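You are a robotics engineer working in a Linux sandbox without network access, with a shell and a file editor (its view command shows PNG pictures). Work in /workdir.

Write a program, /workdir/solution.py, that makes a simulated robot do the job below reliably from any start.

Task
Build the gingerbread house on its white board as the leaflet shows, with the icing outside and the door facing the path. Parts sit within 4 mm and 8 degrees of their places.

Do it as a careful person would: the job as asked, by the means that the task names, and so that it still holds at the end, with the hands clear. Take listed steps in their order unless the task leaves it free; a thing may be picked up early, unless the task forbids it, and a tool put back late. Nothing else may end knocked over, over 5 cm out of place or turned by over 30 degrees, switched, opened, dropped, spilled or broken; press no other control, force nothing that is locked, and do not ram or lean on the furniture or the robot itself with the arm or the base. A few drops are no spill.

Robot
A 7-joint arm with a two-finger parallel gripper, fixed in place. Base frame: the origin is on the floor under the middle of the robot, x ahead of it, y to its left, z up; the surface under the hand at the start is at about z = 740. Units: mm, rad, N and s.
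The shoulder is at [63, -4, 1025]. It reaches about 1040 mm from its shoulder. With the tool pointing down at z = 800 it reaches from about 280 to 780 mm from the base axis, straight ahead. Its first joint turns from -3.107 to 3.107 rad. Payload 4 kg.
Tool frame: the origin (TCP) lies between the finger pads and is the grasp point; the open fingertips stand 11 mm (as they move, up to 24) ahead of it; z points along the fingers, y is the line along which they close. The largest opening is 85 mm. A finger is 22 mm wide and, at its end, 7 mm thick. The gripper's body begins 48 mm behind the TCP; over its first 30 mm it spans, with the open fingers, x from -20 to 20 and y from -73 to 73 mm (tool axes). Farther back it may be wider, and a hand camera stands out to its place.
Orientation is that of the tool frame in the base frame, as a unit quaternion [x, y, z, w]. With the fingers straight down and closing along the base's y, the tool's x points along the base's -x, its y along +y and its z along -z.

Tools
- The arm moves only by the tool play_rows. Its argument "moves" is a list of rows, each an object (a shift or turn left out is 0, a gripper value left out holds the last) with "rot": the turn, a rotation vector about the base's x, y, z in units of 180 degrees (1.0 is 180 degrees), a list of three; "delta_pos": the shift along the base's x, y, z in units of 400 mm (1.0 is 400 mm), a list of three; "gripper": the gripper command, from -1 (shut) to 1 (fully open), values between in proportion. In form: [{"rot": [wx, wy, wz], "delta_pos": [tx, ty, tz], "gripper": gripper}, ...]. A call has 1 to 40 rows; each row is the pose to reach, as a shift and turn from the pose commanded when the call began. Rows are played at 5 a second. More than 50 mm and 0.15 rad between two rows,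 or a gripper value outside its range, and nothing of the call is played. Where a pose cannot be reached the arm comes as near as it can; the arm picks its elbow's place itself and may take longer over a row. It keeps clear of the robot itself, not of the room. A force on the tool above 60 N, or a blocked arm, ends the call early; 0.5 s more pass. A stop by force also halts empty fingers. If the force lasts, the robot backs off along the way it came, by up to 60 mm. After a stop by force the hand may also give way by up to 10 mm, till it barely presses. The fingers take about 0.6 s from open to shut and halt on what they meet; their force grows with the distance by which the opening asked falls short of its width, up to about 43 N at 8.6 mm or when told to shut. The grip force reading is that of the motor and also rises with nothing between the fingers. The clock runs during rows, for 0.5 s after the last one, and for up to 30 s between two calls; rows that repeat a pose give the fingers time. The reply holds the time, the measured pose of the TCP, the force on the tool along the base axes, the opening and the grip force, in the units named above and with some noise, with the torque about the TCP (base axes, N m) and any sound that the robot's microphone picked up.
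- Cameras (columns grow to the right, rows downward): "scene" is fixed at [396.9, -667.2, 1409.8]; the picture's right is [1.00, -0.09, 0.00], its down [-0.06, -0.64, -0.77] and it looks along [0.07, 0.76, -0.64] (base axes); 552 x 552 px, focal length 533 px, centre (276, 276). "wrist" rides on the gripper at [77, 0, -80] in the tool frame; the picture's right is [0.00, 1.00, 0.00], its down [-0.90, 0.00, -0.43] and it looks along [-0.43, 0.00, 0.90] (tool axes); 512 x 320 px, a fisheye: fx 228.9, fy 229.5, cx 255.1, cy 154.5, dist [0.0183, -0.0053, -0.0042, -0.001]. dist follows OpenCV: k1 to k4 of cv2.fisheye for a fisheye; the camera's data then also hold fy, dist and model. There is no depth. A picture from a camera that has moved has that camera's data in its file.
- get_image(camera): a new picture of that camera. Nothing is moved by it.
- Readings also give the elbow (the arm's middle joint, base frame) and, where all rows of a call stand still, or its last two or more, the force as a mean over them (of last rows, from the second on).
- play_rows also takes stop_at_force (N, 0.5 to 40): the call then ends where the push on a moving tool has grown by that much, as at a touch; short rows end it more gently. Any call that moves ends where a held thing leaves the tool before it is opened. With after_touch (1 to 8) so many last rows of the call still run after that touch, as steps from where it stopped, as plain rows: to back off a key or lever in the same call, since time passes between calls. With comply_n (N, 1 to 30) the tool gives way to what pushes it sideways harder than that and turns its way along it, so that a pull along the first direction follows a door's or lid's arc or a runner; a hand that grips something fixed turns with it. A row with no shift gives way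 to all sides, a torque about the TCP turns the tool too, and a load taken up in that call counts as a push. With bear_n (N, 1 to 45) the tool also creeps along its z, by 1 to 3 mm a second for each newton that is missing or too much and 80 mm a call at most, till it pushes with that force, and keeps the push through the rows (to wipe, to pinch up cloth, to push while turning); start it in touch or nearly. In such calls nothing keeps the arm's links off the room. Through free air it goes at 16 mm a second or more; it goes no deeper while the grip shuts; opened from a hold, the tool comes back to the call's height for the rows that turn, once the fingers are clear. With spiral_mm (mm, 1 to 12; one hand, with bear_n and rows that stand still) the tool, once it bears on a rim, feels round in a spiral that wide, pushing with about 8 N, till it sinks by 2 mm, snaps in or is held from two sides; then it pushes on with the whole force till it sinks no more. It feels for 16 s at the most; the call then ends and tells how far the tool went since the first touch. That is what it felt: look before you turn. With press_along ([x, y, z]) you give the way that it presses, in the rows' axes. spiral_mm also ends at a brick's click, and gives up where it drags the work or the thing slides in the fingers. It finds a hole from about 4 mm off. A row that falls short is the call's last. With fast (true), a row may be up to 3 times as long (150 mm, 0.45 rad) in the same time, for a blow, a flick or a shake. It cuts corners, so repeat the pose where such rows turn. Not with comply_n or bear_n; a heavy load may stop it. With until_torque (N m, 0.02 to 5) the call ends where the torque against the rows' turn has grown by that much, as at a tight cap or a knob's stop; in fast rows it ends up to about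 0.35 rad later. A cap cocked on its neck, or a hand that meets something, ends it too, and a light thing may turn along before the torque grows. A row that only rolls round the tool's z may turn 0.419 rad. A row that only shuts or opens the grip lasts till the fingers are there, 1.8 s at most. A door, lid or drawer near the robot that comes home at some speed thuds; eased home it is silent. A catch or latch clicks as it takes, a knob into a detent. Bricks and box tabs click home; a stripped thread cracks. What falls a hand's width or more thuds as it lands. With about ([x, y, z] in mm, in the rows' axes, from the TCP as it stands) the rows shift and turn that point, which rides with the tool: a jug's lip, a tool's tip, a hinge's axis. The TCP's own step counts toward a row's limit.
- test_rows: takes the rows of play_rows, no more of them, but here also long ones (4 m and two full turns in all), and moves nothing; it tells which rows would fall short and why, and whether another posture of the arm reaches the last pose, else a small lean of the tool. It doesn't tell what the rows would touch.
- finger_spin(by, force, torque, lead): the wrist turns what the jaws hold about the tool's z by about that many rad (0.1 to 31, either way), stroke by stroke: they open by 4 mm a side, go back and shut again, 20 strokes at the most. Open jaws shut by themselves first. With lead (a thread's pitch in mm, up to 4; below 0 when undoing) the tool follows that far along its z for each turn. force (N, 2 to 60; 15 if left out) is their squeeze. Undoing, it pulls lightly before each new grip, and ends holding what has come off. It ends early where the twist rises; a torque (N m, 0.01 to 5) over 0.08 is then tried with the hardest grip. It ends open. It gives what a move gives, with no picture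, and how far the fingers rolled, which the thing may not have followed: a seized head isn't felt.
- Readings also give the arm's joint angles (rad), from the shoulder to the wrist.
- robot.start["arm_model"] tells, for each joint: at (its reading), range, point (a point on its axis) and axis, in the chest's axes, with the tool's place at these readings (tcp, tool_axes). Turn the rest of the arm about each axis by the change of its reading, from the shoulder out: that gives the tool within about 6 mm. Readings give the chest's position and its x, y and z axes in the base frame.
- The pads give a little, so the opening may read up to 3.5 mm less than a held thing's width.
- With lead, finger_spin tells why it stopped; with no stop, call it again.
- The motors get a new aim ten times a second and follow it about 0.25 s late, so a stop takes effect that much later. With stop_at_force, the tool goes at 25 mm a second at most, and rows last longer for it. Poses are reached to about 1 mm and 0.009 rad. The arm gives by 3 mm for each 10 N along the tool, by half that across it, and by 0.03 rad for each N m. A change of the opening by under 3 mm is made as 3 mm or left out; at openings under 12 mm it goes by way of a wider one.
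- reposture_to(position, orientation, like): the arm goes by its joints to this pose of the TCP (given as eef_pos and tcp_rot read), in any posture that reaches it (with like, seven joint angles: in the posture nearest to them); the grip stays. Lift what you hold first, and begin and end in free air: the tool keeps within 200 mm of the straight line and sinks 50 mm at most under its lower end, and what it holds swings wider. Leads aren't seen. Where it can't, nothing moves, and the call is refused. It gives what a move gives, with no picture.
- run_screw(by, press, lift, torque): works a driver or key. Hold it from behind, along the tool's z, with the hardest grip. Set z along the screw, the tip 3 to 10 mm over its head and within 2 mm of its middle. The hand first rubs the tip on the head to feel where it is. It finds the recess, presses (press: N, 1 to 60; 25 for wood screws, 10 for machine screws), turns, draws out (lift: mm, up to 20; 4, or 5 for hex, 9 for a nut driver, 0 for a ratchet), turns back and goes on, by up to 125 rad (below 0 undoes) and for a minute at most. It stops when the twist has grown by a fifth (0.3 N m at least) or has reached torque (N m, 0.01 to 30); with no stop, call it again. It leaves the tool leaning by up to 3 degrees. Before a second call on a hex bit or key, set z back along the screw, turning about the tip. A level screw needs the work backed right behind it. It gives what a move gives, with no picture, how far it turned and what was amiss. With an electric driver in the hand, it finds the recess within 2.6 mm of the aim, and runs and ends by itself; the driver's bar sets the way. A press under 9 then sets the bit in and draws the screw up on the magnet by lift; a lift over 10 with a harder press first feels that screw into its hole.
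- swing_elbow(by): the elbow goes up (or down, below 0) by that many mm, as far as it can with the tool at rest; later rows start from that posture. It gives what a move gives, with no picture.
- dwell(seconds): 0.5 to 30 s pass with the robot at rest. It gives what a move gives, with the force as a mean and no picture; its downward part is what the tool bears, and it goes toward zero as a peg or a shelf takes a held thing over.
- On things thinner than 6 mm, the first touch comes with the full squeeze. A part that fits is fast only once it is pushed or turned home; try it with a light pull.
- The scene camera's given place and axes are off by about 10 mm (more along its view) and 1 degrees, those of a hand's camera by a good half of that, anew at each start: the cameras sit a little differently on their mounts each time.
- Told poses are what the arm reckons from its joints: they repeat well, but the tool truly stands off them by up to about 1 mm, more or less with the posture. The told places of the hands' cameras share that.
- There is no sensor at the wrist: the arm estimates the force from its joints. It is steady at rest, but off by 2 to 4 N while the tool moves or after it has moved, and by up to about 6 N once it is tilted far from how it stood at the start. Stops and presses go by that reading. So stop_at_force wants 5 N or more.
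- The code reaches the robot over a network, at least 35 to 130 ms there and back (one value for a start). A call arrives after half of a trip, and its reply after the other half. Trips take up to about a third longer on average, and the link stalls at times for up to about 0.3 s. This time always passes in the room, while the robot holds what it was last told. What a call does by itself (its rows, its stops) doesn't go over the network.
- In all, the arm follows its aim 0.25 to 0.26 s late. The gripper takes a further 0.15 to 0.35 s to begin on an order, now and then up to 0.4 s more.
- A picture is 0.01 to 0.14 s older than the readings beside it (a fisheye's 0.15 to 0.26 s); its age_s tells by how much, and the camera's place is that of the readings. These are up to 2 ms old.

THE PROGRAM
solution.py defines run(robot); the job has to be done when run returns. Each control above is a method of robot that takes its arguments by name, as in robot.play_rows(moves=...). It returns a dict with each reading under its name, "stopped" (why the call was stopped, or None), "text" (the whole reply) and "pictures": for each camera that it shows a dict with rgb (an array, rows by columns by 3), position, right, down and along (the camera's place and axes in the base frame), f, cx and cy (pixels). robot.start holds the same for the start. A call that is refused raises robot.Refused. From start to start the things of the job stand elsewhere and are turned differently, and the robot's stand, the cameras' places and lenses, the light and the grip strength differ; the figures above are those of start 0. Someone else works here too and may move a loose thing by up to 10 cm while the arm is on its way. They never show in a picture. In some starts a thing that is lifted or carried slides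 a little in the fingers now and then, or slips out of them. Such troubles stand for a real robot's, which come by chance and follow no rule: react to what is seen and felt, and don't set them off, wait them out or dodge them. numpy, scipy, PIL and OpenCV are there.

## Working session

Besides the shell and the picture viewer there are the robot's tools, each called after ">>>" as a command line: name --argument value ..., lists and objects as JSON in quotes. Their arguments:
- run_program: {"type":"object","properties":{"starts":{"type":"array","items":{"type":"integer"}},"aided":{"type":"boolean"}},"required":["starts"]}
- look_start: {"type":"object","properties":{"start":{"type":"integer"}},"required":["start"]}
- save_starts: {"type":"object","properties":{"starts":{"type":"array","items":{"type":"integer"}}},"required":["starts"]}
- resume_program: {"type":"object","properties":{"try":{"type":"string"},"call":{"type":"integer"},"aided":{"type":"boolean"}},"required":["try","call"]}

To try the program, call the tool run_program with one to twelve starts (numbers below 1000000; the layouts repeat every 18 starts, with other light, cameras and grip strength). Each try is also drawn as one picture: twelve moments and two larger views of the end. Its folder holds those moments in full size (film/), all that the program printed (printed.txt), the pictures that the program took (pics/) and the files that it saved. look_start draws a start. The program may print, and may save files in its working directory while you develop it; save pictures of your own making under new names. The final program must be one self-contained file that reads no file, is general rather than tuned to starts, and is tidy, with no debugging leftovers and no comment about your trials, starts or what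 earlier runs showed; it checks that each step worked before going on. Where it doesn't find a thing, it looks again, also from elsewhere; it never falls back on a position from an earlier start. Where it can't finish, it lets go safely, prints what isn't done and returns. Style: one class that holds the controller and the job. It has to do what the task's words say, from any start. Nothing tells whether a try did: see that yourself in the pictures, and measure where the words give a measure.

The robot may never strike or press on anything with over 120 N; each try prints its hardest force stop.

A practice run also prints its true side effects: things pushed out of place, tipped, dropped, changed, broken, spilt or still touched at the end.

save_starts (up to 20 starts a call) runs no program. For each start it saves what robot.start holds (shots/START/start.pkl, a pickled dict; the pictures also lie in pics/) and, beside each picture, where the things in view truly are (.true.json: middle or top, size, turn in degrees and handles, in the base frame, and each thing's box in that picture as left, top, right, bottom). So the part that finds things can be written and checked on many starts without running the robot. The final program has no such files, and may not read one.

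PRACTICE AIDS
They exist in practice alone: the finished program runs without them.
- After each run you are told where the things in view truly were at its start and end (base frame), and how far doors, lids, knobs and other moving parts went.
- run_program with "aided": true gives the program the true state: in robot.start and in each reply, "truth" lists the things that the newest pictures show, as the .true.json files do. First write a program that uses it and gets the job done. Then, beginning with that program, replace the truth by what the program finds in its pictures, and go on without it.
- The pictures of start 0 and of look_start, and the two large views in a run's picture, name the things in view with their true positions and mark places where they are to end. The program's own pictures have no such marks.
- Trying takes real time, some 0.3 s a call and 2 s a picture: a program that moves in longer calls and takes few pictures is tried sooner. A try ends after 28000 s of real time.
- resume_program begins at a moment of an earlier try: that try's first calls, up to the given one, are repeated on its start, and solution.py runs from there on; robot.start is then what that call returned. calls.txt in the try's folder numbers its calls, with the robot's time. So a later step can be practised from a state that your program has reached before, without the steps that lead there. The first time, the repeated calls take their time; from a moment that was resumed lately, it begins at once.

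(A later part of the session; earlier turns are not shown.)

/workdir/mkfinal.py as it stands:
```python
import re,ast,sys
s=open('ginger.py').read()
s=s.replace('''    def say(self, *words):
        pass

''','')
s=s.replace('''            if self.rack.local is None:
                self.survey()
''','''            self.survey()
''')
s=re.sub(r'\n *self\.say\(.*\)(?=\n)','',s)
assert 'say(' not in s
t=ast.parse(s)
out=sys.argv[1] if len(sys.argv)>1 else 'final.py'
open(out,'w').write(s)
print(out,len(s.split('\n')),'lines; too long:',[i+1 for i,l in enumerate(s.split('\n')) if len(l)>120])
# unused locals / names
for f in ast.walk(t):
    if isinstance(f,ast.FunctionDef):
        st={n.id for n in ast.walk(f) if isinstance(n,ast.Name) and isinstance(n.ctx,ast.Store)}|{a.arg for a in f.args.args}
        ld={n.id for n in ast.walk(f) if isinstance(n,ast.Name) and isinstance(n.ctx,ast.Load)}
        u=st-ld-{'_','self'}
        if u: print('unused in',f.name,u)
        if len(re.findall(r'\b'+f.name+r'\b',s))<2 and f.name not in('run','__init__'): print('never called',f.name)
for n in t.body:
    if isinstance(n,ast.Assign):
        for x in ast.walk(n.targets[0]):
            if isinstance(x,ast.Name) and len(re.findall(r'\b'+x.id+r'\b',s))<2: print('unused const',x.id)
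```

```bash
cd /workdir; ls; wc -l ginger.py dev.py mkfinal.py; sed -n 1,400p ginger.py
```

```text
__pycache__
ba.py
cols.pkl
dbg.py
dev.py
dev_wrapper.py
e1.py
ed.py
ev.py
exp.json
exp1.py
explib.py
final.py
ginger.py
he14.npy
lay.py
leaf.pkl
mkfinal.py
old
pics
plantest.py
resume.json
runs
sheet.py
shots
show.py
slides.py
solution.py
start0
t10.py
t11.py
t12.py
t13.py
t14.py
t15.py
t16.py
t20.pkl
t20.py
t21.py
t22.py
t23.py
t30.py
t31.py
t32.py
t32_a.pkl
t32_b.pkl
t32a.txt
t33.py
t34.py
t35.py
truth.py
v
vis.py
 1458 ginger.py
   68 dev.py
   28 mkfinal.py
 1554 total
"""Builds the gingerbread house of the leaflet on its slotted board."""
import itertools
from types import SimpleNamespace

import cv2
import numpy as np
from scipy.ndimage import gaussian_filter1d, map_coordinates
from scipy.spatial import ConvexHull
from scipy.spatial.transform import Rotation

TABLE = 740.0
VERTICAL = np.array([0.0, 0.0, 1.0])
SHOULDER = np.array([60.0, 0.0, 1025.0])
UPPER_ARM, FOREARM, HAND = 420.7, 314.5, 309.5
FINGERTIP, LIFT = 24.0, 28.0
SHORTEST_SPAN, LONGEST_SPAN, FULL_SPAN = 265.0, 727.0, 734.5
PLAIN, WHITE, GINGER, WOOD, RED, GREEN, DARK, INK, BRIGHT, HIDDEN = range(10)
TINTS = np.array([[0.92, 0.92, 0.92], [1.0, 1.0, 1.0], [0.7, 0.42, 0.22], [1.05, 0.87, 0.6], [0.7, 0.2, 0.25],
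                  [0.2, 0.4, 0.2], [0.3, 0.3, 0.3], [0.5, 0.35, 0.3], [1.12, 1.15, 1.17], [0.2, 0.2, 0.2]])
SURVEY = [(600, 70), (600, -230), (560, 380)]
ASTRAY = [2, 0, 2, 0, 3, 0]
SURE = {"board": 0.6, "rack": 0.7, "tray": 0.6, "leaflet": 0.45}


def pose(x=0.0, y=0.0, z=0.0, roll=0.0, pitch=0.0, yaw=0.0):
    """A 4x4 pose from millimetres and degrees about the fixed x, y and z axes."""
    result = np.eye(4)
    result[:3, :3] = Rotation.from_euler("xyz", [roll, pitch, yaw], degrees=True).as_matrix()
    result[:3, 3] = x, y, z
    return result


def nudge(step):
    """A 4x4 pose from a shift and a rotation vector."""
    result = pose(*step[:3])
    result[:3, :3] = Rotation.from_rotvec(step[3:]).as_matrix()
    return result


def offset(start, end):
    """The shift and rotation vector from one pose to another, in the first one's axes."""
    change = np.linalg.inv(start) @ end
    return np.r_[change[:3, 3], Rotation.from_matrix(change[:3, :3]).as_rotvec()]


def placed(frame, points):
    return points @ frame[:3, :3].T + frame[:3, 3]


def way_up(frame):
    """The way in which a part comes off its seat: along its own z, or straight up if it lies."""
    return frame[:3, 2] if frame[2, 2] > 0.7 else VERTICAL


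def above(frame, height):
    return pose(*way_up(frame) * height) @ frame


def rise(seat, frame):
    return (frame - seat)[:3, 3] @ way_up(seat)


def resting(body, turn, height):
    """The pose of a shape that is turned in some way, with its middle over the origin and its underside at a height."""
    return pose(*-placed(turn, body.centre)[:2], height - placed(turn, body.corners)[:, 2].min()) @ turn


def unit(vectors):
    return vectors / (np.linalg.norm(vectors, axis=-1, keepdims=True) + 1e-12)


def box(xs, ys, zs):
    return list(itertools.product(xs, ys, zs))


def upright(outline, ys=(-3.5, 3.5)):
    return [(x, y, z) for x, z in outline for y in ys]


def level(outline, zs):
    return [(x, y, z) for x, y in outline for z in zs]


def arc(x, y, radius, start=0, end=360, count=13, squash=1.0):
    angles = np.radians(np.linspace(start, end, count))
    return list(zip(x + radius * np.cos(angles), y + squash * radius * np.sin(angles)))


def turned(profile, count=17):
    return [point for radius, z in profile for point in level(arc(0, 0, radius, count=count), [z])]


def mirrored(outline):
    return outline + [(-x, z) for x, z in reversed(outline)]


def dots_along(corners, spacing):
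    """Evenly spread points on a polyline, with their tangents."""
    rows = []
    for start, end in zip(np.array(corners[:-1], float), np.array(corners[1:], float)):
        count = max(1, round(np.linalg.norm(end - start) / spacing))
        rows += [np.r_[start + (end - start) * (k + 0.5) / count, unit(end - start)] for k in range(count)]
    return rows


def shape(pieces, icing=(), spacing=4.0):
    """A body of convex coloured pieces: its planes, surface points, edges and icing lines."""
    planes, cloud, edges, skins = [], [], [], {}
    for colour, corners in pieces:
        hull = ConvexHull(np.array(corners, float))
        planes.append(np.unique(hull.equations.round(5) + 0.0, axis=0))
        for face, (triangle, others) in enumerate(zip(hull.simplices, hull.neighbors)):
            points = hull.points[triangle]
            count = int(np.linalg.norm(points - np.roll(points, 1, 0), axis=1).max() / spacing) + 1
            shares = np.array([(i, j, count - i - j) for i in range(count + 1) for j in range(count + 1 - i)])
            cloud += list(shares @ points / count)
            area = np.linalg.norm(np.cross(points[1] - points[0], points[2] - points[0]))
            skins.setdefault(colour, []).append((area, points))
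            for k, other in enumerate(others):
                if other > face and hull.equations[face, :3] @ hull.equations[other, :3] < 0.999:
                    edges += dots_along(np.delete(points, k, 0), spacing)
    cloud, edges = np.array(cloud), np.array(edges)
    cloud = cloud[np.unique((cloud / [spacing, spacing, spacing]).round(), axis=0, return_index=True)[1]]
    edges = edges[np.unique(edges[:, :3].round(), axis=0, return_index=True)[1]]
    corners = np.vstack([corners for _, corners in pieces])
    centre = (corners.min(0) + corners.max(0)) / 2
    counts = [len(group) for group in planes]
    chance, probes = np.random.default_rng(0), []
    for areas, triangles in (map(np.array, zip(*skin)) for skin in skins.values()):
        chosen = triangles[chance.choice(len(areas), 70, p=areas / areas.sum())]
        probes.append(np.einsum("nk,nkj->nj", chance.dirichlet([1, 1, 1], 70), chosen))
    rim = edges[chance.choice(len(edges), 120), :3]
    probes.append(rim + 8 * unit((rim - centre) / np.ptp(corners, axis=0)))
    return SimpleNamespace(
        planes=np.vstack(planes), owner=np.repeat(np.arange(len(counts)), counts),
        starts=np.cumsum([0] + counts[:-1]), colours=np.array([colour for colour, _ in pieces]),
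        corners=corners, cloud=np.vstack([cloud, corners]), edges=edges, probes=np.vstack(probes),
        icing=np.array([dot for line in icing for dot in dots_along(line, spacing)]).reshape(-1, 6),
        centre=centre, radius=np.linalg.norm(corners - centre, axis=1).max())


def tab(half):
    return GINGER, box((-half, half), (-3.5, 3.5), (0, -8)) + box((2 - half, half - 2), (-1.5, 1.5), [-10])


def piped(outline):
    return upright(outline, [-3.9])


def gable_shape(door):
    pieces = [(GINGER, upright(mirrored([(55, 0), (55, 65), (0, 111.15)]))), tab(30)]
    peg = upright([(28.3, 0), (28.3, 9), (30.7, 12), (41.9, 12), (44.3, 9), (44.3, 0)])
    pieces += [(GINGER, placed(pose(z=111.15, pitch=40, yaw=yaw), np.array(peg))) for yaw in (0, 180)]
    icing = [piped(mirrored([(51, 3), (51, 62.5), (0.01, 105.5)]))]
    if door:
        doorway = [(15.5, 2)] + arc(0, 35.2, 15.5, 0, 180, 9) + [(-15.5, 2)]
        return shape(pieces + [(RED, upright(doorway, (-3.7, -3)))], icing + [piped(doorway)])
    frame = mirrored([(0.01, 37.5), (14, 37.5), (14, 65.5), (0.01, 65.5)])
    return shape(pieces + [(HIDDEN, box((-12, 12), (-3.6, 3.6), (40, 64)))], icing + [piped(frame)])


def wall_shape():
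    windows = [(WHITE, box((x - 12.5, x + 12.5), (-4, -3), (16.5, 41.5))) for x in (-22.5, 22.5)]
    scallops = [piped(arc(x, 58, 7.5, 200, 340, 5)) for x in np.arange(-37.5, 38, 15)]
    return shape([(GINGER, box((-49, 49), (-3.5, 3.5), (0, 63))), tab(24)] + windows, scallops)


def tree_shape():
    tiers = [mirrored(side) for side in ([(22, 0), (9.4, 23)], [(18, 23), (7, 44)], [(13, 44), (0, 66)])]
    painted = [mirrored(side) for side in ([(19.4, 1.5), (7.7, 23)], [(15.4, 24.5), (5.3, 44)], [(10.4, 45.5), (0, 63)])]
    return shape([(GINGER, upright(tier)) for tier in tiers] + [tab(8)]
                 + [(GREEN, upright(tier, (-3.8, -3))) for tier in painted], spacing=3)


def roof_shape():
    pieces = [(GINGER, box(xs, (-44, top), (0, 7)))
              for xs, top in (((-70, -9.8), 43.6), ((-9.8, 9.8), 35.5), ((9.8, 70), 43.6))]
    pieces += [(DARK, box((x - 4.6, x + 4.6), (-1.15, 16.65), (6, 7.1))) for x in (-53.5, 53.5)]
    pieces.append((RED, turned([(9.2, 7), (9.2, 15), (8, 19.5), (4.6, 23), (0.5, 24)])))
    rows = {31: np.arange(-60, 61, 15), 13.6: (-37.5, -22.5, 22.5, 37.5), -3.4: (-30, -15, 15, 30),
            -16.6: np.arange(-52.5, 53, 15), -30.6: np.arange(-60, 61, 15)}
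    return shape(pieces, [level(arc(x, y, 7.5, 205, 335, 4), [7.4]) for y, xs in rows.items() for x in xs])


def chimney_shape():
    pieces = [(WHITE, box((-17.6, 17.6), (-9.1, 9.1), (50.7, 54.6))),
              (GINGER, box((-17, 17), (-8, 8), (20.5, 50.5))),
              (GINGER, upright(mirrored([(4, 0), (6, 2), (6, 20.5)]), (-8, 8)))]
    pieces += [(GINGER, upright([(6 * s, 20.5), (17 * s, 11.5), (17 * s, 20.5)], (-8, 8))) for s in (-1, 1)]
    return shape(pieces, [upright([(-15, z), (15, z)], [y]) for z in (30, 40) for y in (-8.4, 8.4)], spacing=3)


def stick_shape():
    ball = turned(arc(0, 61.5, 8.5, -80, 80, 7))
    return shape([(RED, ball), (WHITE, turned([(3.5, 0), (5, 1.5), (5, 55)]))], spacing=3)


def board_shape():
    slots = [(0, 71.3, 30.5, 3.9), (0, -35.3, 30.5, 3.9), (51.4, 18, 3.9, 24.6), (-51.4, 18, 3.9, 24.6),
             (98.6, -54.7, 8.5, 3.9), (-98.6, -54.7, 8.5, 3.9)]
    pieces = [(BRIGHT, box((-130, 130), (-100, 100), (-20, 0))),
              (RED, box((-130.3, 130.3), (-100.3, 100.3), (-16, -4)))]
    pieces += [(DARK, box((x - a, x + a), (y - b, y + b), (-1, 0.05))) for x, y, a, b in slots]
    pieces += [(DARK, level(arc(x, -79.7, 5.35), (-1, 0.05))) for x in (-35.9, 35.9)]
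    pieces += [(GINGER, level(arc(0, y, 11, count=17, squash=0.67), (-0.2, 0.3))) for y in (-53, -71, -89)]
    return shape(pieces, spacing=6)


def fingertip(gap):
    """How far the fingertips stand ahead of the TCP at an opening."""
    return FINGERTIP - 57 * (1 - np.sqrt(1 - ((gap / 2 - 5) / 57) ** 2))


def hand_shape(gap, fingers_only=False):
    """The gripper at an opening, with its camera and the wrist, in tool axes."""
    half, tip = gap / 2, fingertip(gap)
    pieces = [box((-20, 20), (-75, 75), (-78, -48)),
              box((-38, 38), (-45, 45), [-100]) + box((-22, 22), (-70, 70), [-78]),
              turned([(47, -100), (47, -HAND - 46)], 9),
              box((66, 102), (-14, 14), (-120, -80)) + box([38], (-14, 14), (-132, -103)),
              box((-57, -30), (-20, 20), (-128, -84)), box((0, 83), (-47, 47), (-166, -138))]
    for s in (-1, 1):
        pieces.append(box((-11, 11), (s * half, s * (half + 7)), (tip, tip - 37.5))
                      + box((-11, 11), [s * (half + 14)], (tip - 6.5, tip - 37.5)))
        pieces.append(box((-14, 14), (s * (half + 2), s * (half + 15)), [tip - 28])
                      + box((-20, 20), (s * (half + 4), s * (half + 37 - 0.13 * gap)), [tip - 44])
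                      + box((-20, 20), (s * 8, s * (64 + 0.13 * gap)), [-65]))
    return shape([(HIDDEN, piece) for piece in (pieces[:1] + pieces[6:] if fingers_only else pieces)], spacing=40)


def cast(body, origin, rays):
    """Where rays first meet a shape: distance, colour and surface normal, all in the shape's axes."""
    distance, colour, normal = np.full(len(rays), np.inf), np.zeros(len(rays), int), np.zeros((len(rays), 3))
    middle = body.centre - origin
    near = np.flatnonzero(middle @ middle - (unit(rays) @ middle) ** 2 < body.radius ** 2 + 1)
    slope = rays[near] @ body.planes[:, :3].T + 1e-12
    reach = -(body.planes[:, :3] @ origin + body.planes[:, 3]) / slope
    inward = np.where(slope < 0, reach, -np.inf)
    enter = np.maximum.reduceat(inward, body.starts, axis=1)
    leave = np.minimum.reduceat(np.where(slope > 0, reach, np.inf), body.starts, axis=1)
    enter[(enter > leave) | (enter < 0)] = np.inf
    piece = enter.argmin(1)
    distance[near], colour[near] = enter.min(1), body.colours[piece]
    normal[near] = body.planes[np.where(body.owner == piece[:, None], inward, -np.inf).argmax(1), :3]
    return distance, colour, normal


def leaflet_shape():
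    """The leaflet leans back from its lower edge; its brown pictures tell where it stands."""
    pictures = [(96, 52, 25, 24), (-95, 58, 24, 22), (-40, 235, 10, 11), (55, 232, 17, 12), (147, 232, 19, 14),
                (-147, 138, 17, 16), (-50, 112, 25, 10), (50, 137, 19, 16), (150, 137, 19, 16)]
    pieces = [(WHITE, box((-210, 210), (0, 3), (0, 297)))]
    pieces += [(INK, box((x - a, x + a), (-0.3, 1), (z - b, z + b))) for x, z, a, b in pictures]
    return shape([(colour, placed(pose(roll=-27), np.array(corners))) for colour, corners in pieces], spacing=12)


def rack_shape(half_width):
    return shape([(WOOD, box((-half_width, half_width), (-150, 150), (-16, 0)))], spacing=8)


def gap_to(body, points):
    """How near the points come to a shape, negative if one is inside."""
    low, high = body.corners.min(0) - 40, body.corners.max(0) + 40
    points = points[((points > low) & (points < high)).all(1)]
    sides = points @ body.planes[:, :3].T + body.planes[:, 3]
    return np.maximum.reduceat(sides, body.starts, axis=1).min(initial=40.0)


def wrist_of(tool):
    return tool[:3, 3] - HAND * tool[:3, 2] - SHOULDER


def arm_joints(tool):
    """Joint angles for a tool pose with the elbow up, or None where the arm can't get there."""
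    wrist = wrist_of(tool)
    span = np.linalg.norm(wrist)
    if not SHORTEST_SPAN < span < FULL_SPAN:
        return None
    elbow = np.arccos((span ** 2 - UPPER_ARM ** 2 - FOREARM ** 2) / (2 * UPPER_ARM * FOREARM))
    turn = np.arctan2(wrist[1], wrist[0])
    lean = np.arccos(wrist[2] / span) - np.arcsin(FOREARM * np.sin(elbow) / span)
    rest = Rotation.from_euler("ZY", [turn, lean + elbow]).as_matrix().T @ tool[:3, :3] * [-1, -1, 1]
    joints = np.array([turn, lean, 0, elbow, -np.arctan2(rest[1, 2], rest[0, 2]), np.arccos(rest[2, 2]),
                       -np.arctan2(rest[2, 1], -rest[2, 0])])
    return joints if abs(turn) < 1.6 and abs(joints[4]) < 2.8 and joints[5] < 2.04 else None


def tool_poses(joints):
    """The tool's poses for rows of joint angles with the elbow up."""
    upper = Rotation.from_euler("ZY", joints[:, :2])
    lower = Rotation.from_euler("ZY", np.c_[joints[:, 0], joints[:, 1] + joints[:, 3]])
    axes = (lower * Rotation.from_euler("ZYZ", joints[:, 4:] * [-1, 1, -1])).as_matrix() * [-1, -1, 1]
    poses = np.tile(np.eye(4), (len(joints), 1, 1))
    poses[:, :3, :3] = axes
    poses[:, :3, 3] = (SHOULDER + upper.apply([0, 0, UPPER_ARM]) + lower.apply([0, 0, FOREARM])
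                       + HAND * axes[:, :, 2])
    return poses


def strain(tool):
    """How awkward a tool pose is for the arm: 0 is easy, infinite is out of reach."""
    joints = arm_joints(tool)
    if (joints is None or np.linalg.norm(wrist_of(tool)) > LONGEST_SPAN
            or abs(joints[4]) > 2.3 or not 0.15 < joints[5] < 1.98 or abs(joints[6]) > 2.85):
        return np.inf
    excess = [0.75 - joints[3], joints[3] - 2.2, joints[5] - 1.75, 0.5 - joints[5], abs(joints[6]) - 2.5]
    return 60 * np.maximum(excess, 0).sum()


def straight(start, end, step, turn=6.3):
    """Poses on the straight way from one pose to another, some mm or degrees apart, the first one left out."""
    change = offset(start, end)
    count = int(max(np.linalg.norm(change[:3]) / step, np.degrees(np.linalg.norm(change[3:])) / turn)) + 1
    return [start @ nudge(change * k / count) for k in range(1, count + 1)]


def swing(stations, fineness=1):
    """Poses on the way through these joint angles, a row apart or some times finer."""
    poses = []
    for start, end in zip(stations[:-1], stations[1:]):
        rough = tool_poses(np.linspace(start, end, 9))
        steps = np.array([offset(a, b) for a, b in zip(rough[:-1], rough[1:])])
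        count = int(8 * max(np.linalg.norm(steps[:, :3], axis=1).max() / 32,
                            np.linalg.norm(steps[:, 3:], axis=1).max() / 0.12)) + 1
        poses += list(tool_poses(np.linspace(start, end, count * fineness + 1)[1:]))
        poses.append(poses[-1])
    return poses


def raised(tool, height):
    """A tool pose lifted by some height, and pointed outward where the arm would be too short for that."""
    lifted = pose(z=height) @ tool
    outward = Rotation.from_rotvec(unit(np.cross(wrist_of(tool), VERTICAL)) * np.radians(0.5)).as_matrix()
    for _ in range(80):
        joints = arm_joints(lifted)
        if np.linalg.norm(wrist_of(lifted)) > LONGEST_SPAN or (joints is not None and joints[5] > 1.95):
            lifted[:3, :3] = outward @ lifted[:3, :3]
    return lifted


def ramp(values, low, high):
    return np.clip((values - low) / (high - low), 0, 1)


def likenesses(rgb):
    """For each pixel of a white-balanced picture, how much it looks like each of the colours."""
    red, green, blue = np.moveaxis(np.log(cv2.GaussianBlur(rgb, (0, 0), 0.7) + 0.03), 2, 0)
    hue, strength = np.degrees(np.arctan2(green - blue, red - green)), np.hypot(red - green, green - blue)
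    maps = np.zeros(rgb.shape[:2] + (HIDDEN + 1,), np.float32)
    tinted, grey = ramp(strength, 0.1, 0.25), ramp(strength, 0.3, 0.15)
    woody = ramp(hue, 49, 54) * ramp(strength, 0.68, 0.55)
    maps[..., WOOD] = tinted * woody * ramp(hue, 80, 70)
    maps[..., GINGER] = tinted * (1 - woody) * ramp(hue, 20, 32) * ramp(hue, 70, 60) * ramp(red, -1.2, -0.7)
    maps[..., RED] = ramp(strength, 0.15, 0.4) * ramp(np.abs(hue), 30, 18)
    maps[..., GREEN] = tinted * ramp(hue, 68, 85)
    maps[..., WHITE] = grey * ramp(green, -0.6, -0.2)
    maps[..., BRIGHT] = maps[..., WHITE] * (0.6 + 0.4 * ramp(green, 0.0, 0.12))
    maps[..., DARK] = ramp(cv2.morphologyEx(green, cv2.MORPH_BLACKHAT, np.ones((17, 17))), 0.15, 0.6)
    maps[..., INK] = ramp(green, -0.1, -0.5) * ramp(strength, 0.04, 0.15)
    return maps


def project(picture, points):
    """Pixels of points in the base frame; far outside the picture for those that the lens doesn't see."""
    local = placed(np.linalg.inv(picture.told @ picture.eye.local), points)
    side = np.hypot(local[..., 0], local[..., 1]) + 1e-9
    angle = np.arctan2(side, local[..., 2])
    if picture.dist is None:
        radius = np.tan(np.minimum(angle, 1.4))
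    else:
        radius = np.where(angle > 1.3, 9, angle * np.polyval(picture.dist, angle ** 2))
    return local[..., :2] * (radius / side)[..., None] * picture.focal + picture.centre


def sight(picture, pixels):
    """The camera's place and the rays through some pixels, in the base frame."""
    flat = (pixels - picture.centre) / picture.focal
    radius = np.linalg.norm(flat, axis=1)
    angle = np.arctan(radius)
    for _ in range(0 if picture.dist is None else 4):
        angle = radius / np.polyval(picture.dist, np.minimum(angle, 1.4) ** 2)
    frame = picture.told @ picture.eye.local
    return frame[:3, 3], np.c_[unit(flat) * np.sin(angle)[:, None], np.cos(angle)] @ frame[:3, :3].T


def in_view(picture, pixels, border=3):
    inside = ((pixels >= border) & (pixels <= np.array(picture.rgb.shape[1::-1]) - 1 - border)).all(-1)
    return inside & (picture.dist is None or np.linalg.norm(pixels - picture.centre, axis=-1) < 243)


def sampled(image, pixels):
    """An image's values at a table of pixels."""
    return cv2.remap(image, pixels.astype(np.float32), None, cv2.INTER_CUBIC, borderMode=cv2.BORDER_REPLICATE)


def near(first, second, distance, angle):
    change = offset(first, second)
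    return np.linalg.norm(change[:3]) < distance and np.linalg.norm(change[3:]) < np.radians(angle)
```

```bash
cd /workdir; sed -n 400,820p ginger.py
```

```text
DOWN = pose(pitch=180)
CAMERA = pose(77, 0, -80, roll=-25.48, yaw=90)
ROOF = pose(z=111.15, roll=40) @ pose(y=-44.05)

# The leaflet's steps: the part, its places on the board, and the side step that keeps it off its neighbours.
STEPS = [("window gable", [pose(0, 71.3, yaw=180)], 0),
         ("wall", [pose(51.4, 17.7, yaw=90), pose(-51.4, 17.7, yaw=-90)], 5),
         ("door gable", [pose(0, -35.4)], 6),
         ("roof", [pose(0, 18, yaw=90) @ ROOF, pose(0, 18, yaw=-90) @ ROOF], 0),
         ("chimney", [pose(0, 18, 94.7)], 0),
         ("tree", [pose(98.6, -54.7), pose(-98.6, -54.7)], 0),
         ("stick", [pose(35.9, -79.7, -10), pose(-35.9, -79.7, -10)], 0)]

# How each kind of part is handled, in mm and degrees.
# pivots: grasp points (x, z, price); yaws: ways of gripping; turns: ways of sitting in its place;
# gap, grip: the opening before and while it is held; depth: of the fingertips beyond the grasp point;
# foot: how deep it goes in; hover: how high the hand waits over it; spare: how far it may slide in the fingers;
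# play, slack: spreads of its pose in a slot and in the fingers; upsets: wrong poses that it can rest in;
# rims: grasps for when it lies (z, axis to close along, width, depth); stands: how it can stand on the bare table.
ASKEW = [pose(z=6), pose(7, 0, 6.5, pitch=-8), pose(-7, 0, 6.5, pitch=8)]
PLATE = dict(yaws=(0, 180), turns=(0,), width=7, gap=26, grip=0, depth=12, foot=10, hover=45, spare=12, stands=[],
             play=[0.4, 0.4, 0.2, 0.8, 0.2, 0.3], slack=[0.7, 0.3, 0.3, 0.3, 0.5, 0.3])
GABLE = dict(PLATE, pivots=[(0, 90, 0)], rims=[(91.5, 0, 79.6, 2.3)],
             upsets=[pose(roll=6.8), pose(roll=-6.8)] + ASKEW)
KINDS = {
    "window gable": GABLE,
    "door gable": GABLE,
    "wall": dict(PLATE, gap=22, hover=40, upsets=ASKEW, rims=[(26.5, 2, 73, 2.3)],
                 pivots=[(0, 50, 0), (0, 59, 10), (22, 57, 14), (-22, 57, 14), (33, 57, 20), (-33, 57, 20)],
                 stands=[pose(pitch=90), pose(pitch=-90)]),
    "tree": dict(PLATE, pivots=[(0, 46, 0)], upsets=[pose(z=6)], rims=[(23.3, 0, 36, 2.3)]),
    "roof": dict(pivots=[(0, 19.5, 0)], yaws=range(0, 360, 30), turns=(0,), width=18.4, gap=44, grip=13.5, depth=10,
                 foot=12, hover=35, spare=4, play=[0.8, 0.8, 0.5, 1, 0.5, 0.5], slack=[1.5, 1.5, 1.5, 3, 3, 4],
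                 upsets=[pose(z=6)], rims=[], stands=[pose()]),
    "chimney": dict(pivots=[(0, 48, 0)], yaws=(0, 90, 180, 270), turns=(0, 180), width=19, gap=44, grip=0, depth=10,
                    foot=24, hover=35, spare=6, play=[1, 1.5, 0.5, 2, 2, 3], slack=[1, 0.5, 0.3, 1, 1, 1],
                    upsets=[pose(z=9), pose(z=18)], rims=[(40, 0, 35, 6.5), (40, 1, 18, 10)], stands=[pose()]),
    "stick": dict(pivots=[(0, 61.5, 0)], yaws=range(0, 360, 30), turns=range(0, 360, 30), width=17, gap=40, grip=13,
                  depth=9, foot=10, hover=35, spare=4, play=[0.4, 0.4, 0.2, 1.5, 1.5, 0],
                  slack=[0.4, 0.4, 0.3, 0.4, 0.4, 0], rims=[(36, 0, 10, 5)], stands=[],
                  upsets=[pose(roll=6.5, yaw=yaw) @ pose(yaw=-yaw) for yaw in range(0, 360, 60)])}


class HouseBuilder:
    """Keeps a model of the table up to date from pictures, and moves the parts to their places."""

    def __init__(self, robot):
        self.robot = robot
        self.hand = SimpleNamespace(name="hand", parent=None, local=None)
        self.pinch = SimpleNamespace(name="pinch", number=None, local=np.eye(4))
        self.eyes = {name: SimpleNamespace(name=name, local=np.eye(4), white=None) for name in ("scene", "wrist")}
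        self.bias, self.opening, self.picture = np.zeros(3), 85.0, None
        self.things, self.origins, self.hand_shapes = [], {}, {}
        self.note(robot.start)
        self.board = self.add("board", board_shape(), BRIGHT, height=20, shifted=False)
        self.rack = self.add("rack", rack_shape(85), WOOD, height=16, shifted=False)
        self.tray = self.add("tray", rack_shape(90), WOOD, height=16)
        self.leaflet = self.add("leaflet", leaflet_shape(), WHITE, height=0)
        self.add("window gable", gable_shape(False), GINGER, self.rack, pose(0, 120))
        self.add("door gable", gable_shape(True), GINGER, self.rack, pose(0, 60))
        for y in (-60, 0):
            self.add("wall", wall_shape(), GINGER, self.rack, pose(0, y))
        for x in (-42, 42):
            self.add("tree", tree_shape(), GINGER, self.rack, pose(x, -120))
        self.roofs = [self.add("roof", roof_shape(), GINGER, height=16) for _ in range(2)]
        self.chimney = self.add("chimney", chimney_shape(), GINGER, height=0)
        for x in (-60, 60):
            self.add("stick", stick_shape(), RED, self.tray, pose(x, 125, -10))
        self.parts = [thing for thing in self.things if thing.name in KINDS]

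    # The model of the table

    def add(self, name, body, colour, parent=None, seat=None, **traits):
        """A thing's pose is local to its parent. A part has a seat there, and an anchor from which it is fitted."""
        thing = SimpleNamespace(name=name, number=len(self.things), shape=body, colour=colour, parent=parent,
                                local=seat, seat=seat, anchor=seat, tumbled=False, **traits, **KINDS.get(name, {}))
        self.things.append(thing)
        return thing

    def where(self, thing, picture=None):
        """A thing's pose in the base frame, now or at the time of a picture; None if it isn't known."""
        if thing is None:
            return np.eye(4)
        if thing is self.hand and picture is not None:
            return picture.tool @ np.diag([1, 1 - self.pinch.local[1, 3] / 100, 1, 1])
        frame = self.where(thing.parent, picture)
        return None if frame is None or thing.local is None else frame @ thing.local

    def settle(self, part, holder, seat):
        """Notes that a part rests at a seat of a holder, or of the table."""
        if holder is self.tray and part.name == "roof":
            holder, seat = None, self.tray.local @ seat
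        part.parent, part.local, part.seat, part.anchor = holder, seat, seat, seat

    def misplaced(self, part):
        change = offset(part.seat, part.anchor)
        return change[2] > 3.5 or np.linalg.norm(change[3:5]) > np.radians(3)

    def family(self, thing):
        return [thing] + [kin for other in self.things if other.parent is thing for kin in self.family(other)]

    def held(self):
        return next((part for part in self.parts if part.parent is self.hand), None)

    def hand_at(self, gap, fingers_only=False):
        key = int(round(gap)), fingers_only
        if key not in self.hand_shapes:
            self.hand_shapes[key] = hand_shape(*key)
        return self.hand_shapes[key]

    def obstacles(self, *left_out):
        return np.vstack([np.zeros((0, 3))] + [
            placed(self.where(thing), thing.shape.cloud) for thing in self.things
            if self.where(thing) is not None and thing.parent is not self.hand and thing not in left_out])

    def bodies(self, tool, gap, load):
        return [(self.hand_at(gap), tool)] + ([(load.shape, tool @ load.local)] if load else [])

    def underside(self, tool, gap, load):
        return min(placed(frame, body.corners)[:, 2].min() for body, frame in self.bodies(tool, gap, load))

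    def room(self, tool, points, gap, load=None):
        """The least distance of the hand, and of a part that it holds, from the table and the points."""
        return min(self.underside(tool, gap, load) - TABLE,
                   *(gap_to(body, placed(np.linalg.inv(frame), points)) for body, frame in self.bodies(tool, gap, load)))

    # Seeing

    def look(self, camera="wrist"):
        return self.develop(camera, self.robot.get_image(camera=camera)["pictures"][camera])

    def develop(self, camera, data):
        told = pose(*data["position"])
        told[:3, :3] = Rotation.from_matrix(np.array([data["right"], data["down"], data["along"]]).T).as_matrix()
        if camera == "wrist":
            tool = told @ np.linalg.inv(CAMERA)
            self.bias += 0.4 * (tool - self.hand.local)[:3, 3]
            self.hand.local = tool
        picture = SimpleNamespace(
            eye=self.eyes[camera], told=told, tool=self.hand.local, gap=self.reply["finger_gap"],
            rgb=np.asarray(data["rgb"], np.float32), centre=np.array([data["cx"], data["cy"]]),
            focal=np.array([data["f"], data.get("fy", data["f"])]),
            dist=np.r_[np.array(data["dist"])[::-1], 1] if "dist" in data else None)
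        if picture.eye.white is None:
            pixels = project(picture, np.array(box(np.arange(380, 760, 8), np.arange(-300, 440, 8), [TABLE])))
            colours = sampled(picture.rgb, pixels[in_view(picture, pixels)][None])[0]
            picture.eye.white = np.median(colours[colours[:, 2] >= np.median(colours[:, 2])], axis=0)
        picture.rgb = picture.rgb / picture.eye.white
        picture.maps = likenesses(picture.rgb)
        return picture

    def expect(self, picture, pixels, only=None):
        """What some pixels should show: distance, colour, surface normal and the thing's number."""
        origin, rays = sight(picture, pixels)
        distance = (TABLE - origin[2]) / np.minimum(rays[:, 2], -1e-3)
        colour, owner = np.full(len(rays), PLAIN), np.full(len(rays), -1)
        normal = np.tile(VERTICAL, (len(rays), 1))
        bodies = [(thing.number, thing.shape, self.where(thing, picture)) for thing in only or self.things]
        if only is None:
            bodies.append((-1, self.hand_at(picture.gap, picture.eye.name == "wrist"), picture.tool))
        for number, body, frame in bodies:
            if frame is not None:
                inverse = np.linalg.inv(frame)
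                hit = cast(body, placed(inverse, origin), rays @ inverse[:3, :3].T)
                nearer = hit[0] < distance
                distance[nearer], colour[nearer], owner[nearer] = hit[0][nearer], hit[1][nearer], number
                normal[nearer] = hit[2][nearer] @ frame[:3, :3].T
        return SimpleNamespace(distance=distance, colour=colour, normal=normal, owner=owner,
                               points=origin + rays * distance[:, None])

    def marks(self, picture, things, reach):
        """Dots on the things' visible edges and icing lines, each with the picture's answer across it."""
        dots, owners, icing = [], [], []
        for thing in things:
            frame, own = self.where(thing, picture), np.vstack([thing.shape.edges, thing.shape.icing])
            dots.append(np.c_[placed(frame, own[:, :3]), own[:, 3:] @ frame[:3, :3].T])
            owners += [thing.number] * len(own)
            icing += [False] * len(thing.shape.edges) + [True] * len(thing.shape.icing)
        dots, owners, icing = np.vstack(dots), np.array(owners), np.array(icing)
        pixels = project(picture, dots[:, :3])
        dots, owners, icing, pixels = (a[in_view(picture, pixels, 5)] for a in (dots, owners, icing, pixels))
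        along = (project(picture, dots[:, :3] + dots[:, 3:] * 0.01) - pixels) / 0.01
        across = unit(along)[:, ::-1] * [1, -1]
        rays = dots[:, :3] - (picture.told @ picture.eye.local)[:3, 3]
        distance = np.linalg.norm(rays, axis=1)
        grain = distance / picture.focal[0]
        seen = self.expect(picture, np.vstack([pixels + across * s for s in (-1.3, -0.02, 0.02, 1.3)]))
        depth, colour, normal = (np.array(np.split(a, 4)) for a in (seen.distance, seen.colour, seen.normal))
        same = colour[:-1] == colour[1:]
        even = same & ((normal[:-1] * normal[1:]).sum(2) > 0.85)
        border, crease = same[0] & ~same[1] & same[2], even[0] & same[1] & ~even[1] & even[2] & ~icing
        facing = np.abs((normal[1] * unit(rays)).sum(1)) > 0.3
        keep = np.flatnonzero(
            (np.abs(depth[1:3] - distance).min(0) < np.where(icing, 3, 1)) & (colour != HIDDEN).all(0)
            & (np.linalg.norm(along, axis=1) * grain > 0.25) & np.where(icing, facing, border | crease))
        if not len(keep):
            return None
        faint = (np.isin(colour[1:3], (WHITE, PLAIN, BRIGHT)).all(0) & ~icing
                 & ((colour[1:3] == WHITE).any(0) | crease))
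        points, owners, icing, pixels, across, grain, crease, faint = (
            a[keep] for a in (dots[:, :3], owners, icing, pixels, across, grain, crease, faint))
        steps = np.arange(-reach - 3, reach + 3.01, 0.5)
        line = pixels[:, None] + across[:, None] * steps[:, None]
        profile = sum(sampled(picture.rgb, line + across[:, None, ::-1] * [s, -s]) for s in (-0.8, 0, 0.8)) / 3
        slope = gaussian_filter1d(profile, 1.4, axis=1, order=1) * 2
        contrast = unit(TINTS[colour[2, keep]] - TINTS[colour[1, keep]])
        answer = np.where(crease[:, None], np.linalg.norm(slope, axis=2), (slope * contrast[:, None]).sum(2))
        halves = np.clip(2.4 / grain, 2, 6).astype(int)
        for half in set(halves[icing]):
            lines = icing & (halves == half)
            rise = gaussian_filter1d(profile[lines, :, 2], half / 2, order=1) * 2
            answer[lines] = np.sqrt(np.roll(rise, half, 1).clip(0) * np.roll(-rise, -half, 1).clip(0))
        answer = (answer.clip(0) * in_view(picture, line, 1))[:, 4:-4]
        before, top, after = answer[:, :-2], answer[:, 1:-1], answer[:, 2:]
        peak = (top > before) & (top >= after) & (top > 0.015)
        return SimpleNamespace(
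            picture=picture, points=points, owners=owners, pixels=pixels, across=across, icing=icing,
            trust=np.where(faint, 0.15, np.where(crease, 0.3, 1.0)), leeway=np.maximum(1, 0.6 / grain),
            spot=steps[5:-5] + 0.25 * (before - after) / np.where(peak, before - 2 * top + after, -1),
            merit=peak * top ** 3 / (top ** 2 + 0.04 ** 2) / (answer.max(1, keepdims=True) + 1e-9))

    def levers(self, marks, item):
        """How far each mark moves across itself, in pixels, for a step in each freedom of a thing or camera."""
        pull = np.stack([((project(marks.picture, marks.points + 0.01 * axis) - marks.pixels) * marks.across).sum(1)
                         for axis in np.eye(3)], 1) / 0.01
        if item is self.pinch:
            frame = marks.picture.tool
            sign = (marks.owners == self.held().number) * ((frame[:3, 3] - marks.points) @ frame[:3, 1]) / 100
        elif item.name in self.eyes:
            frame, sign = marks.picture.told @ item.local, np.full(len(pull), -1.0 * (marks.picture.eye is item))
        else:
            frame = self.where(item, marks.picture)
            sign = 1.0 * np.isin(marks.owners, [kin.number for kin in self.family(item)])
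        turn = np.cross(marks.points - frame[:3, 3], pull)
        return np.c_[pull @ frame[:3, :3], turn @ frame[:3, :3]] * sign[:, None]

    def fit(self, pictures, free, reaches=(6, 3, 2)):
        """Moves things and cameras till their edges meet those in the pictures.

        Each entry of free is a thing or camera with the spreads of its six freedoms, in mm and degrees.
        Returns, for each, the share of its marks that was met; 0 where too few are in view.
        """
        spreads = np.concatenate([np.r_[spread[:3], np.radians(spread[3:])] for _, spread in free]) + 1e-6
        origins = [item.local for item, _ in free]
        numbers = {kin.number for item, _ in free for kin in self.family(item) if item.name not in self.eyes}
        if free[0][0].name in self.eyes:
            numbers |= {thing.number for thing in self.things if thing is not self.leaflet}
        things = [thing for thing in self.things if thing.number in numbers and self.where(thing) is not None]
        for reach in reaches:
            found = [marks for marks in (self.marks(picture, things, reach) for picture in pictures) if marks]
            if not found:
                return [0.0] * len(free)
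            levers = np.block([[self.levers(marks, item) for item, _ in free] for marks in found]) * spreads
            spot, merit, trust, leeway = (np.concatenate([getattr(marks, key) for marks in found])
                                          for key in ("spot", "merit", "trust", "leeway"))
            drift = np.concatenate([offset(origin, item.local) for origin, (item, _) in zip(origins, free)]) / spreads
            change = np.zeros(len(spreads))
            for width in np.geomspace(reach * 0.7, max(0.45, reach / 6), 10):
                share = merit * np.exp(-0.5 * ((spot - (levers @ change)[:, None]) / width) ** 2)
                share /= share.sum(1, keepdims=True) + 0.15
                weight = share.sum(1) * trust / max(width, 0.6) ** 2
                aim = (share * spot).sum(1) / (share.sum(1) + 1e-9)
                change = np.linalg.solve(levers.T @ (levers * weight[:, None]) + np.eye(len(spreads)),
                                         levers.T @ (weight * aim) - drift)
            for (item, _), step in zip(free, (change * spreads).reshape(-1, 6)):
                item.local = item.local @ nudge(step)
        met = (merit * (np.abs(spot - (levers @ change)[:, None]) < leeway[:, None])).max(1) > 0.2
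        return [met @ (trust * own) / max(trust @ own, 15) for own in levers.reshape(len(met), -1, 6).any(2).T]

    def probe(self, picture, thing, alone):
        """Points that should show the thing's colours, or lie just beside it, with their colours and weights."""
        family = self.family(thing)
        points = np.vstack([placed(self.where(kin, picture), kin.shape.probes[::1 if kin is thing else 3])
                            for kin in family])
        pixels = project(picture, points)
        seen = self.expect(picture, pixels, family if alone else None)
        own = np.isin(seen.owner, [kin.number for kin in family])
        beside = ~own & (seen.colour != thing.colour) & (thing.colour != WHITE)
        keep = (own | beside) & (seen.colour != HIDDEN) & (alone | in_view(picture, pixels))
        points, colours = np.where(own[:, None], seen.points, points)[keep], np.where(own, seen.colour, PLAIN)[keep]
        weights = np.bincount(colours, minlength=1)[colours] ** -0.5
        return points, colours, weights / (weights.sum() + 1e-9)

    def colour_maps(self, picture, thing):
        maps = picture.maps.copy()
        maps[..., PLAIN] = (1 - maps[..., thing.colour]) * (0.5 + 0.5 * maps[..., [WHITE, WOOD]].max(2))
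        return maps

    def likeness(self, picture, thing):
        """How well the picture's colours bear out where the thing is thought to be, from 0 to 1."""
        points, colours, weights = self.probe(picture, thing, False)
        column, row = project(picture, points).round().astype(int).T
        return self.colour_maps(picture, thing)[row, column, colours] @ weights * min((colours != PLAIN).sum() / 40, 1)

    def unexplained(self, picture, thing):
        """Colour maps in which to look for a thing, with what the other things account for toned down."""
        before, thing.local = thing.local, None
        maps = self.colour_maps(picture, thing)
        grid = np.stack(np.meshgrid(np.arange(0, maps.shape[1], 2.0), np.arange(0, maps.shape[0], 2.0)), -1)
        known = self.expect(picture, grid.reshape(-1, 2)).colour.reshape(grid.shape[:2])
        known = np.where(in_view(picture, grid, 0), known, HIDDEN).repeat(2, 0).repeat(2, 1)
        for colour in (GINGER, RED, INK, WOOD):
            taken = np.isin(known, (GINGER, RED, INK, WOOD) if colour == INK else (colour, INK))
            maps[cv2.dilate(taken.astype(np.uint8), np.ones((3, 3))) > 0, colour] *= 0.3
        maps[known == HIDDEN] = 0.35
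        thing.local = before
        return maps

    def candidates(self, picture, maps, thing, rests, centre, span, count):
        """The poses, within a span of a centre, at which the thing best fits the picture's colours."""
        cell = np.clip(thing.shape.radius / 35, 2.5, 4)
        inner = (np.array(span) / cell).astype(int)
        border = int((thing.shape.radius + np.linalg.norm(thing.shape.centre) + 20) / cell)
        xs, ys = (centre[k] + cell * np.arange(-inner[k] - border, inner[k] + border + 1) for k in (0, 1))
        pixels, layers, found, apart = {}, {}, [], max(12, thing.shape.radius / 6)
        yaws = (-130, -50) if thing is self.leaflet else (0, 360)
        for rest, yaw in itertools.product(rests, np.arange(*yaws, min(np.degrees(11 / thing.shape.radius), 15))):
            thing.local = pose(centre[0], centre[1], yaw=yaw) @ rest
            score = np.zeros(2 * inner + 1, np.float32)
            for point, colour, weight in zip(*self.probe(picture, thing, True)):
                storey = round((point[2] - rests[0][2, 3]) / (2 * cell))
                if storey not in pixels:
                    plane = np.stack(np.broadcast_arrays(xs[:, None], ys, rests[0][2, 3] + storey * 2 * cell), -1)
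                    pixels[storey] = project(picture, plane).astype(np.float32)
                if (storey, colour) not in layers:
                    layers[storey, colour] = cv2.GaussianBlur(cv2.remap(
                        maps[..., colour], pixels[storey], None, cv2.INTER_LINEAR, borderValue=0.35), (0, 0), 0.6)
                i, j = np.clip(((point[:2] - centre[:2]) / cell).round().astype(int) + border, 0, 2 * border)
                score += np.float32(weight) * layers[storey, colour][i:i + score.shape[0], j:j + score.shape[1]]
            for _ in range(3):
                i, j = np.unravel_index(score.argmax(), score.shape)
                found.append((score[i, j], pose(xs[i + border], ys[j + border], yaw=yaw) @ rest))
                score[max(i - 8, 0):i + 9, max(j - 8, 0):j + 9] = 0
        best = []
        for _, frame in sorted(found, key=lambda entry: -entry[0]):
            if len(best) < count and not any(near(frame, other, apart, 23) for other in best):
                best.append(frame)
        return best

    def spread(self, thing, width=4):
        """How far a loose thing may be from where it is thought to be."""
        if thing.tumbled:
            return [width] * 5 + [width * (thing.name != "stick")]
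        return {"roof": [8, 8, 4, 3, 3, 5], "chimney": [8, 8, 0.05, 0.1, 0.1, 5]}.get(thing.name, [8, 8, 1, 0.1, 0.1, 5])

    def support(self, pictures, part, others):
        """The share of a part's marks that the pictures bear out, of those that would tell other poses from its own."""
        motions, met, total = np.array([offset(part.anchor, other) for other in others]).T, 0, 0
        for marks in filter(None, (self.marks(picture, [part], 2) for picture in pictures)):
            weight = marks.trust * np.minimum((self.levers(marks, part) @ motions / 4) ** 2, 1).mean(1)
            met += weight @ (marks.merit * np.exp(-0.5 * (marks.spot / marks.leeway[:, None] / 0.8) ** 2)).max(1)
            total += weight.sum()
        return met / (total + 1) if total > (2 if part.parent is self.hand else 7) else np.nan

    def choose(self, pictures, part, others, spread, *extra):
        """Moves a part's anchor to one of some other poses, if the pictures clearly speak for that."""
        trials, before = [], [item.local for item, _ in extra]
        for start in [part.anchor] + others:
            part.local = start
            self.fit(pictures, [(part, np.hypot(spread, ASTRAY) if trials else spread), *extra],
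                     (7, 4, 2) if part.name == "roof" else (5, 3, 2))
            trials.append((self.support(pictures, part, others), part.local))
            for (item, _), local in zip(extra, before):
                item.local = local
            if not trials[0][0] < 0.6:
                break
        share, local = max(trials, key=lambda trial: np.nan_to_num(trial[0]))
        moved = share > max(trials[0][0] + 0.2, 0.42) and np.isfinite(trials[0][0])
        self.say("choose", part, [trial[0] for trial in trials], moved, offset(part.anchor, local))
        part.local = part.anchor = local if moved else part.anchor

    def review(self, pictures, part):
        """Finds how a part stands in its seat: it may lean, or not be right down."""
        self.choose(pictures, part, [part.seat @ upset for upset in [np.eye(4)] + part.upsets], part.play)

    def present(self, part):
        """Tells whether the last picture, and one from the side, show a part at its seat."""
        pictures = [self.picture] + self.side_view()
        for other in self.family(part.parent)[1:]:
            self.review(pictures, other)
        share, likeness = self.fit([self.picture], [(part, part.play)], (5, 3, 2))[0], self.likeness(self.picture, part)
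        self.say("present", part, share, likeness, offset(part.seat, part.local))
        part.local = part.anchor
        return share + likeness > 1

    def track(self, picture, thing, side=()):
        """Refines the pose of a loose thing and its parts; if the picture doesn't show it there, says so."""
        family = self.family(thing)
        before = [(kin.local, kin.anchor) for kin in family]
        share = self.fit([picture, *side], [(thing, self.spread(thing))], (8, 4, 2))[0]
        for part in family[1:] if share > 0.3 else []:
            anchor = part.anchor
            if self.misplaced(part) or self.support([picture], part, [part.seat @ upset for upset in part.upsets]) < 0.35:
                self.review([picture], part)
            if part.anchor is not anchor:
                share = self.fit([picture], [(thing, self.spread(thing))], (4, 2))[0]
        likeness = self.likeness(picture, thing)
        self.say("track", thing, share, likeness, offset(before[0][0], thing.local))
        if (share > 0.5 or likeness > 0.93) and likeness > 0.35 and share + likeness > 1.05:
            return True
        for kin, poses in zip(family, before):
            kin.local, kin.anchor = poses
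        return False

    def side_view(self):
        """A picture of the scene camera, lined up with the things on the table; none if that fails."""
        picture, eye = self.look("scene"), self.eyes["scene"]
        for spread, reaches in (([2, 2, 2, 0.1, 0.1, 0.1], (3, 2)), ([10, 10, 15, 1, 1, 1], (24, 14, 8, 4, 2, 2))):
            share = self.fit([picture], [(eye, spread)], reaches)[0]
            self.say("side", share, eye.local)
            if share > 0.62:
                return [picture]
            eye.local = np.eye(4)
        return []

    def check_hold(self, part):
        """Finds how a part lies in the fingers; it may have slid, and swung if it is held off its middle."""
        fall, spread = unit(-self.picture.tool[2, :3] * [1, 0, 1]), np.array(part.grasp.slack)
        self.pinch.local = pose(y=0.33 * max(self.reply["gripper_force"], 0) ** (2 / 3))
        pinch, pads = (self.pinch, [0, 1, 0, 0, 0, 0]), part.grasp.pads
```

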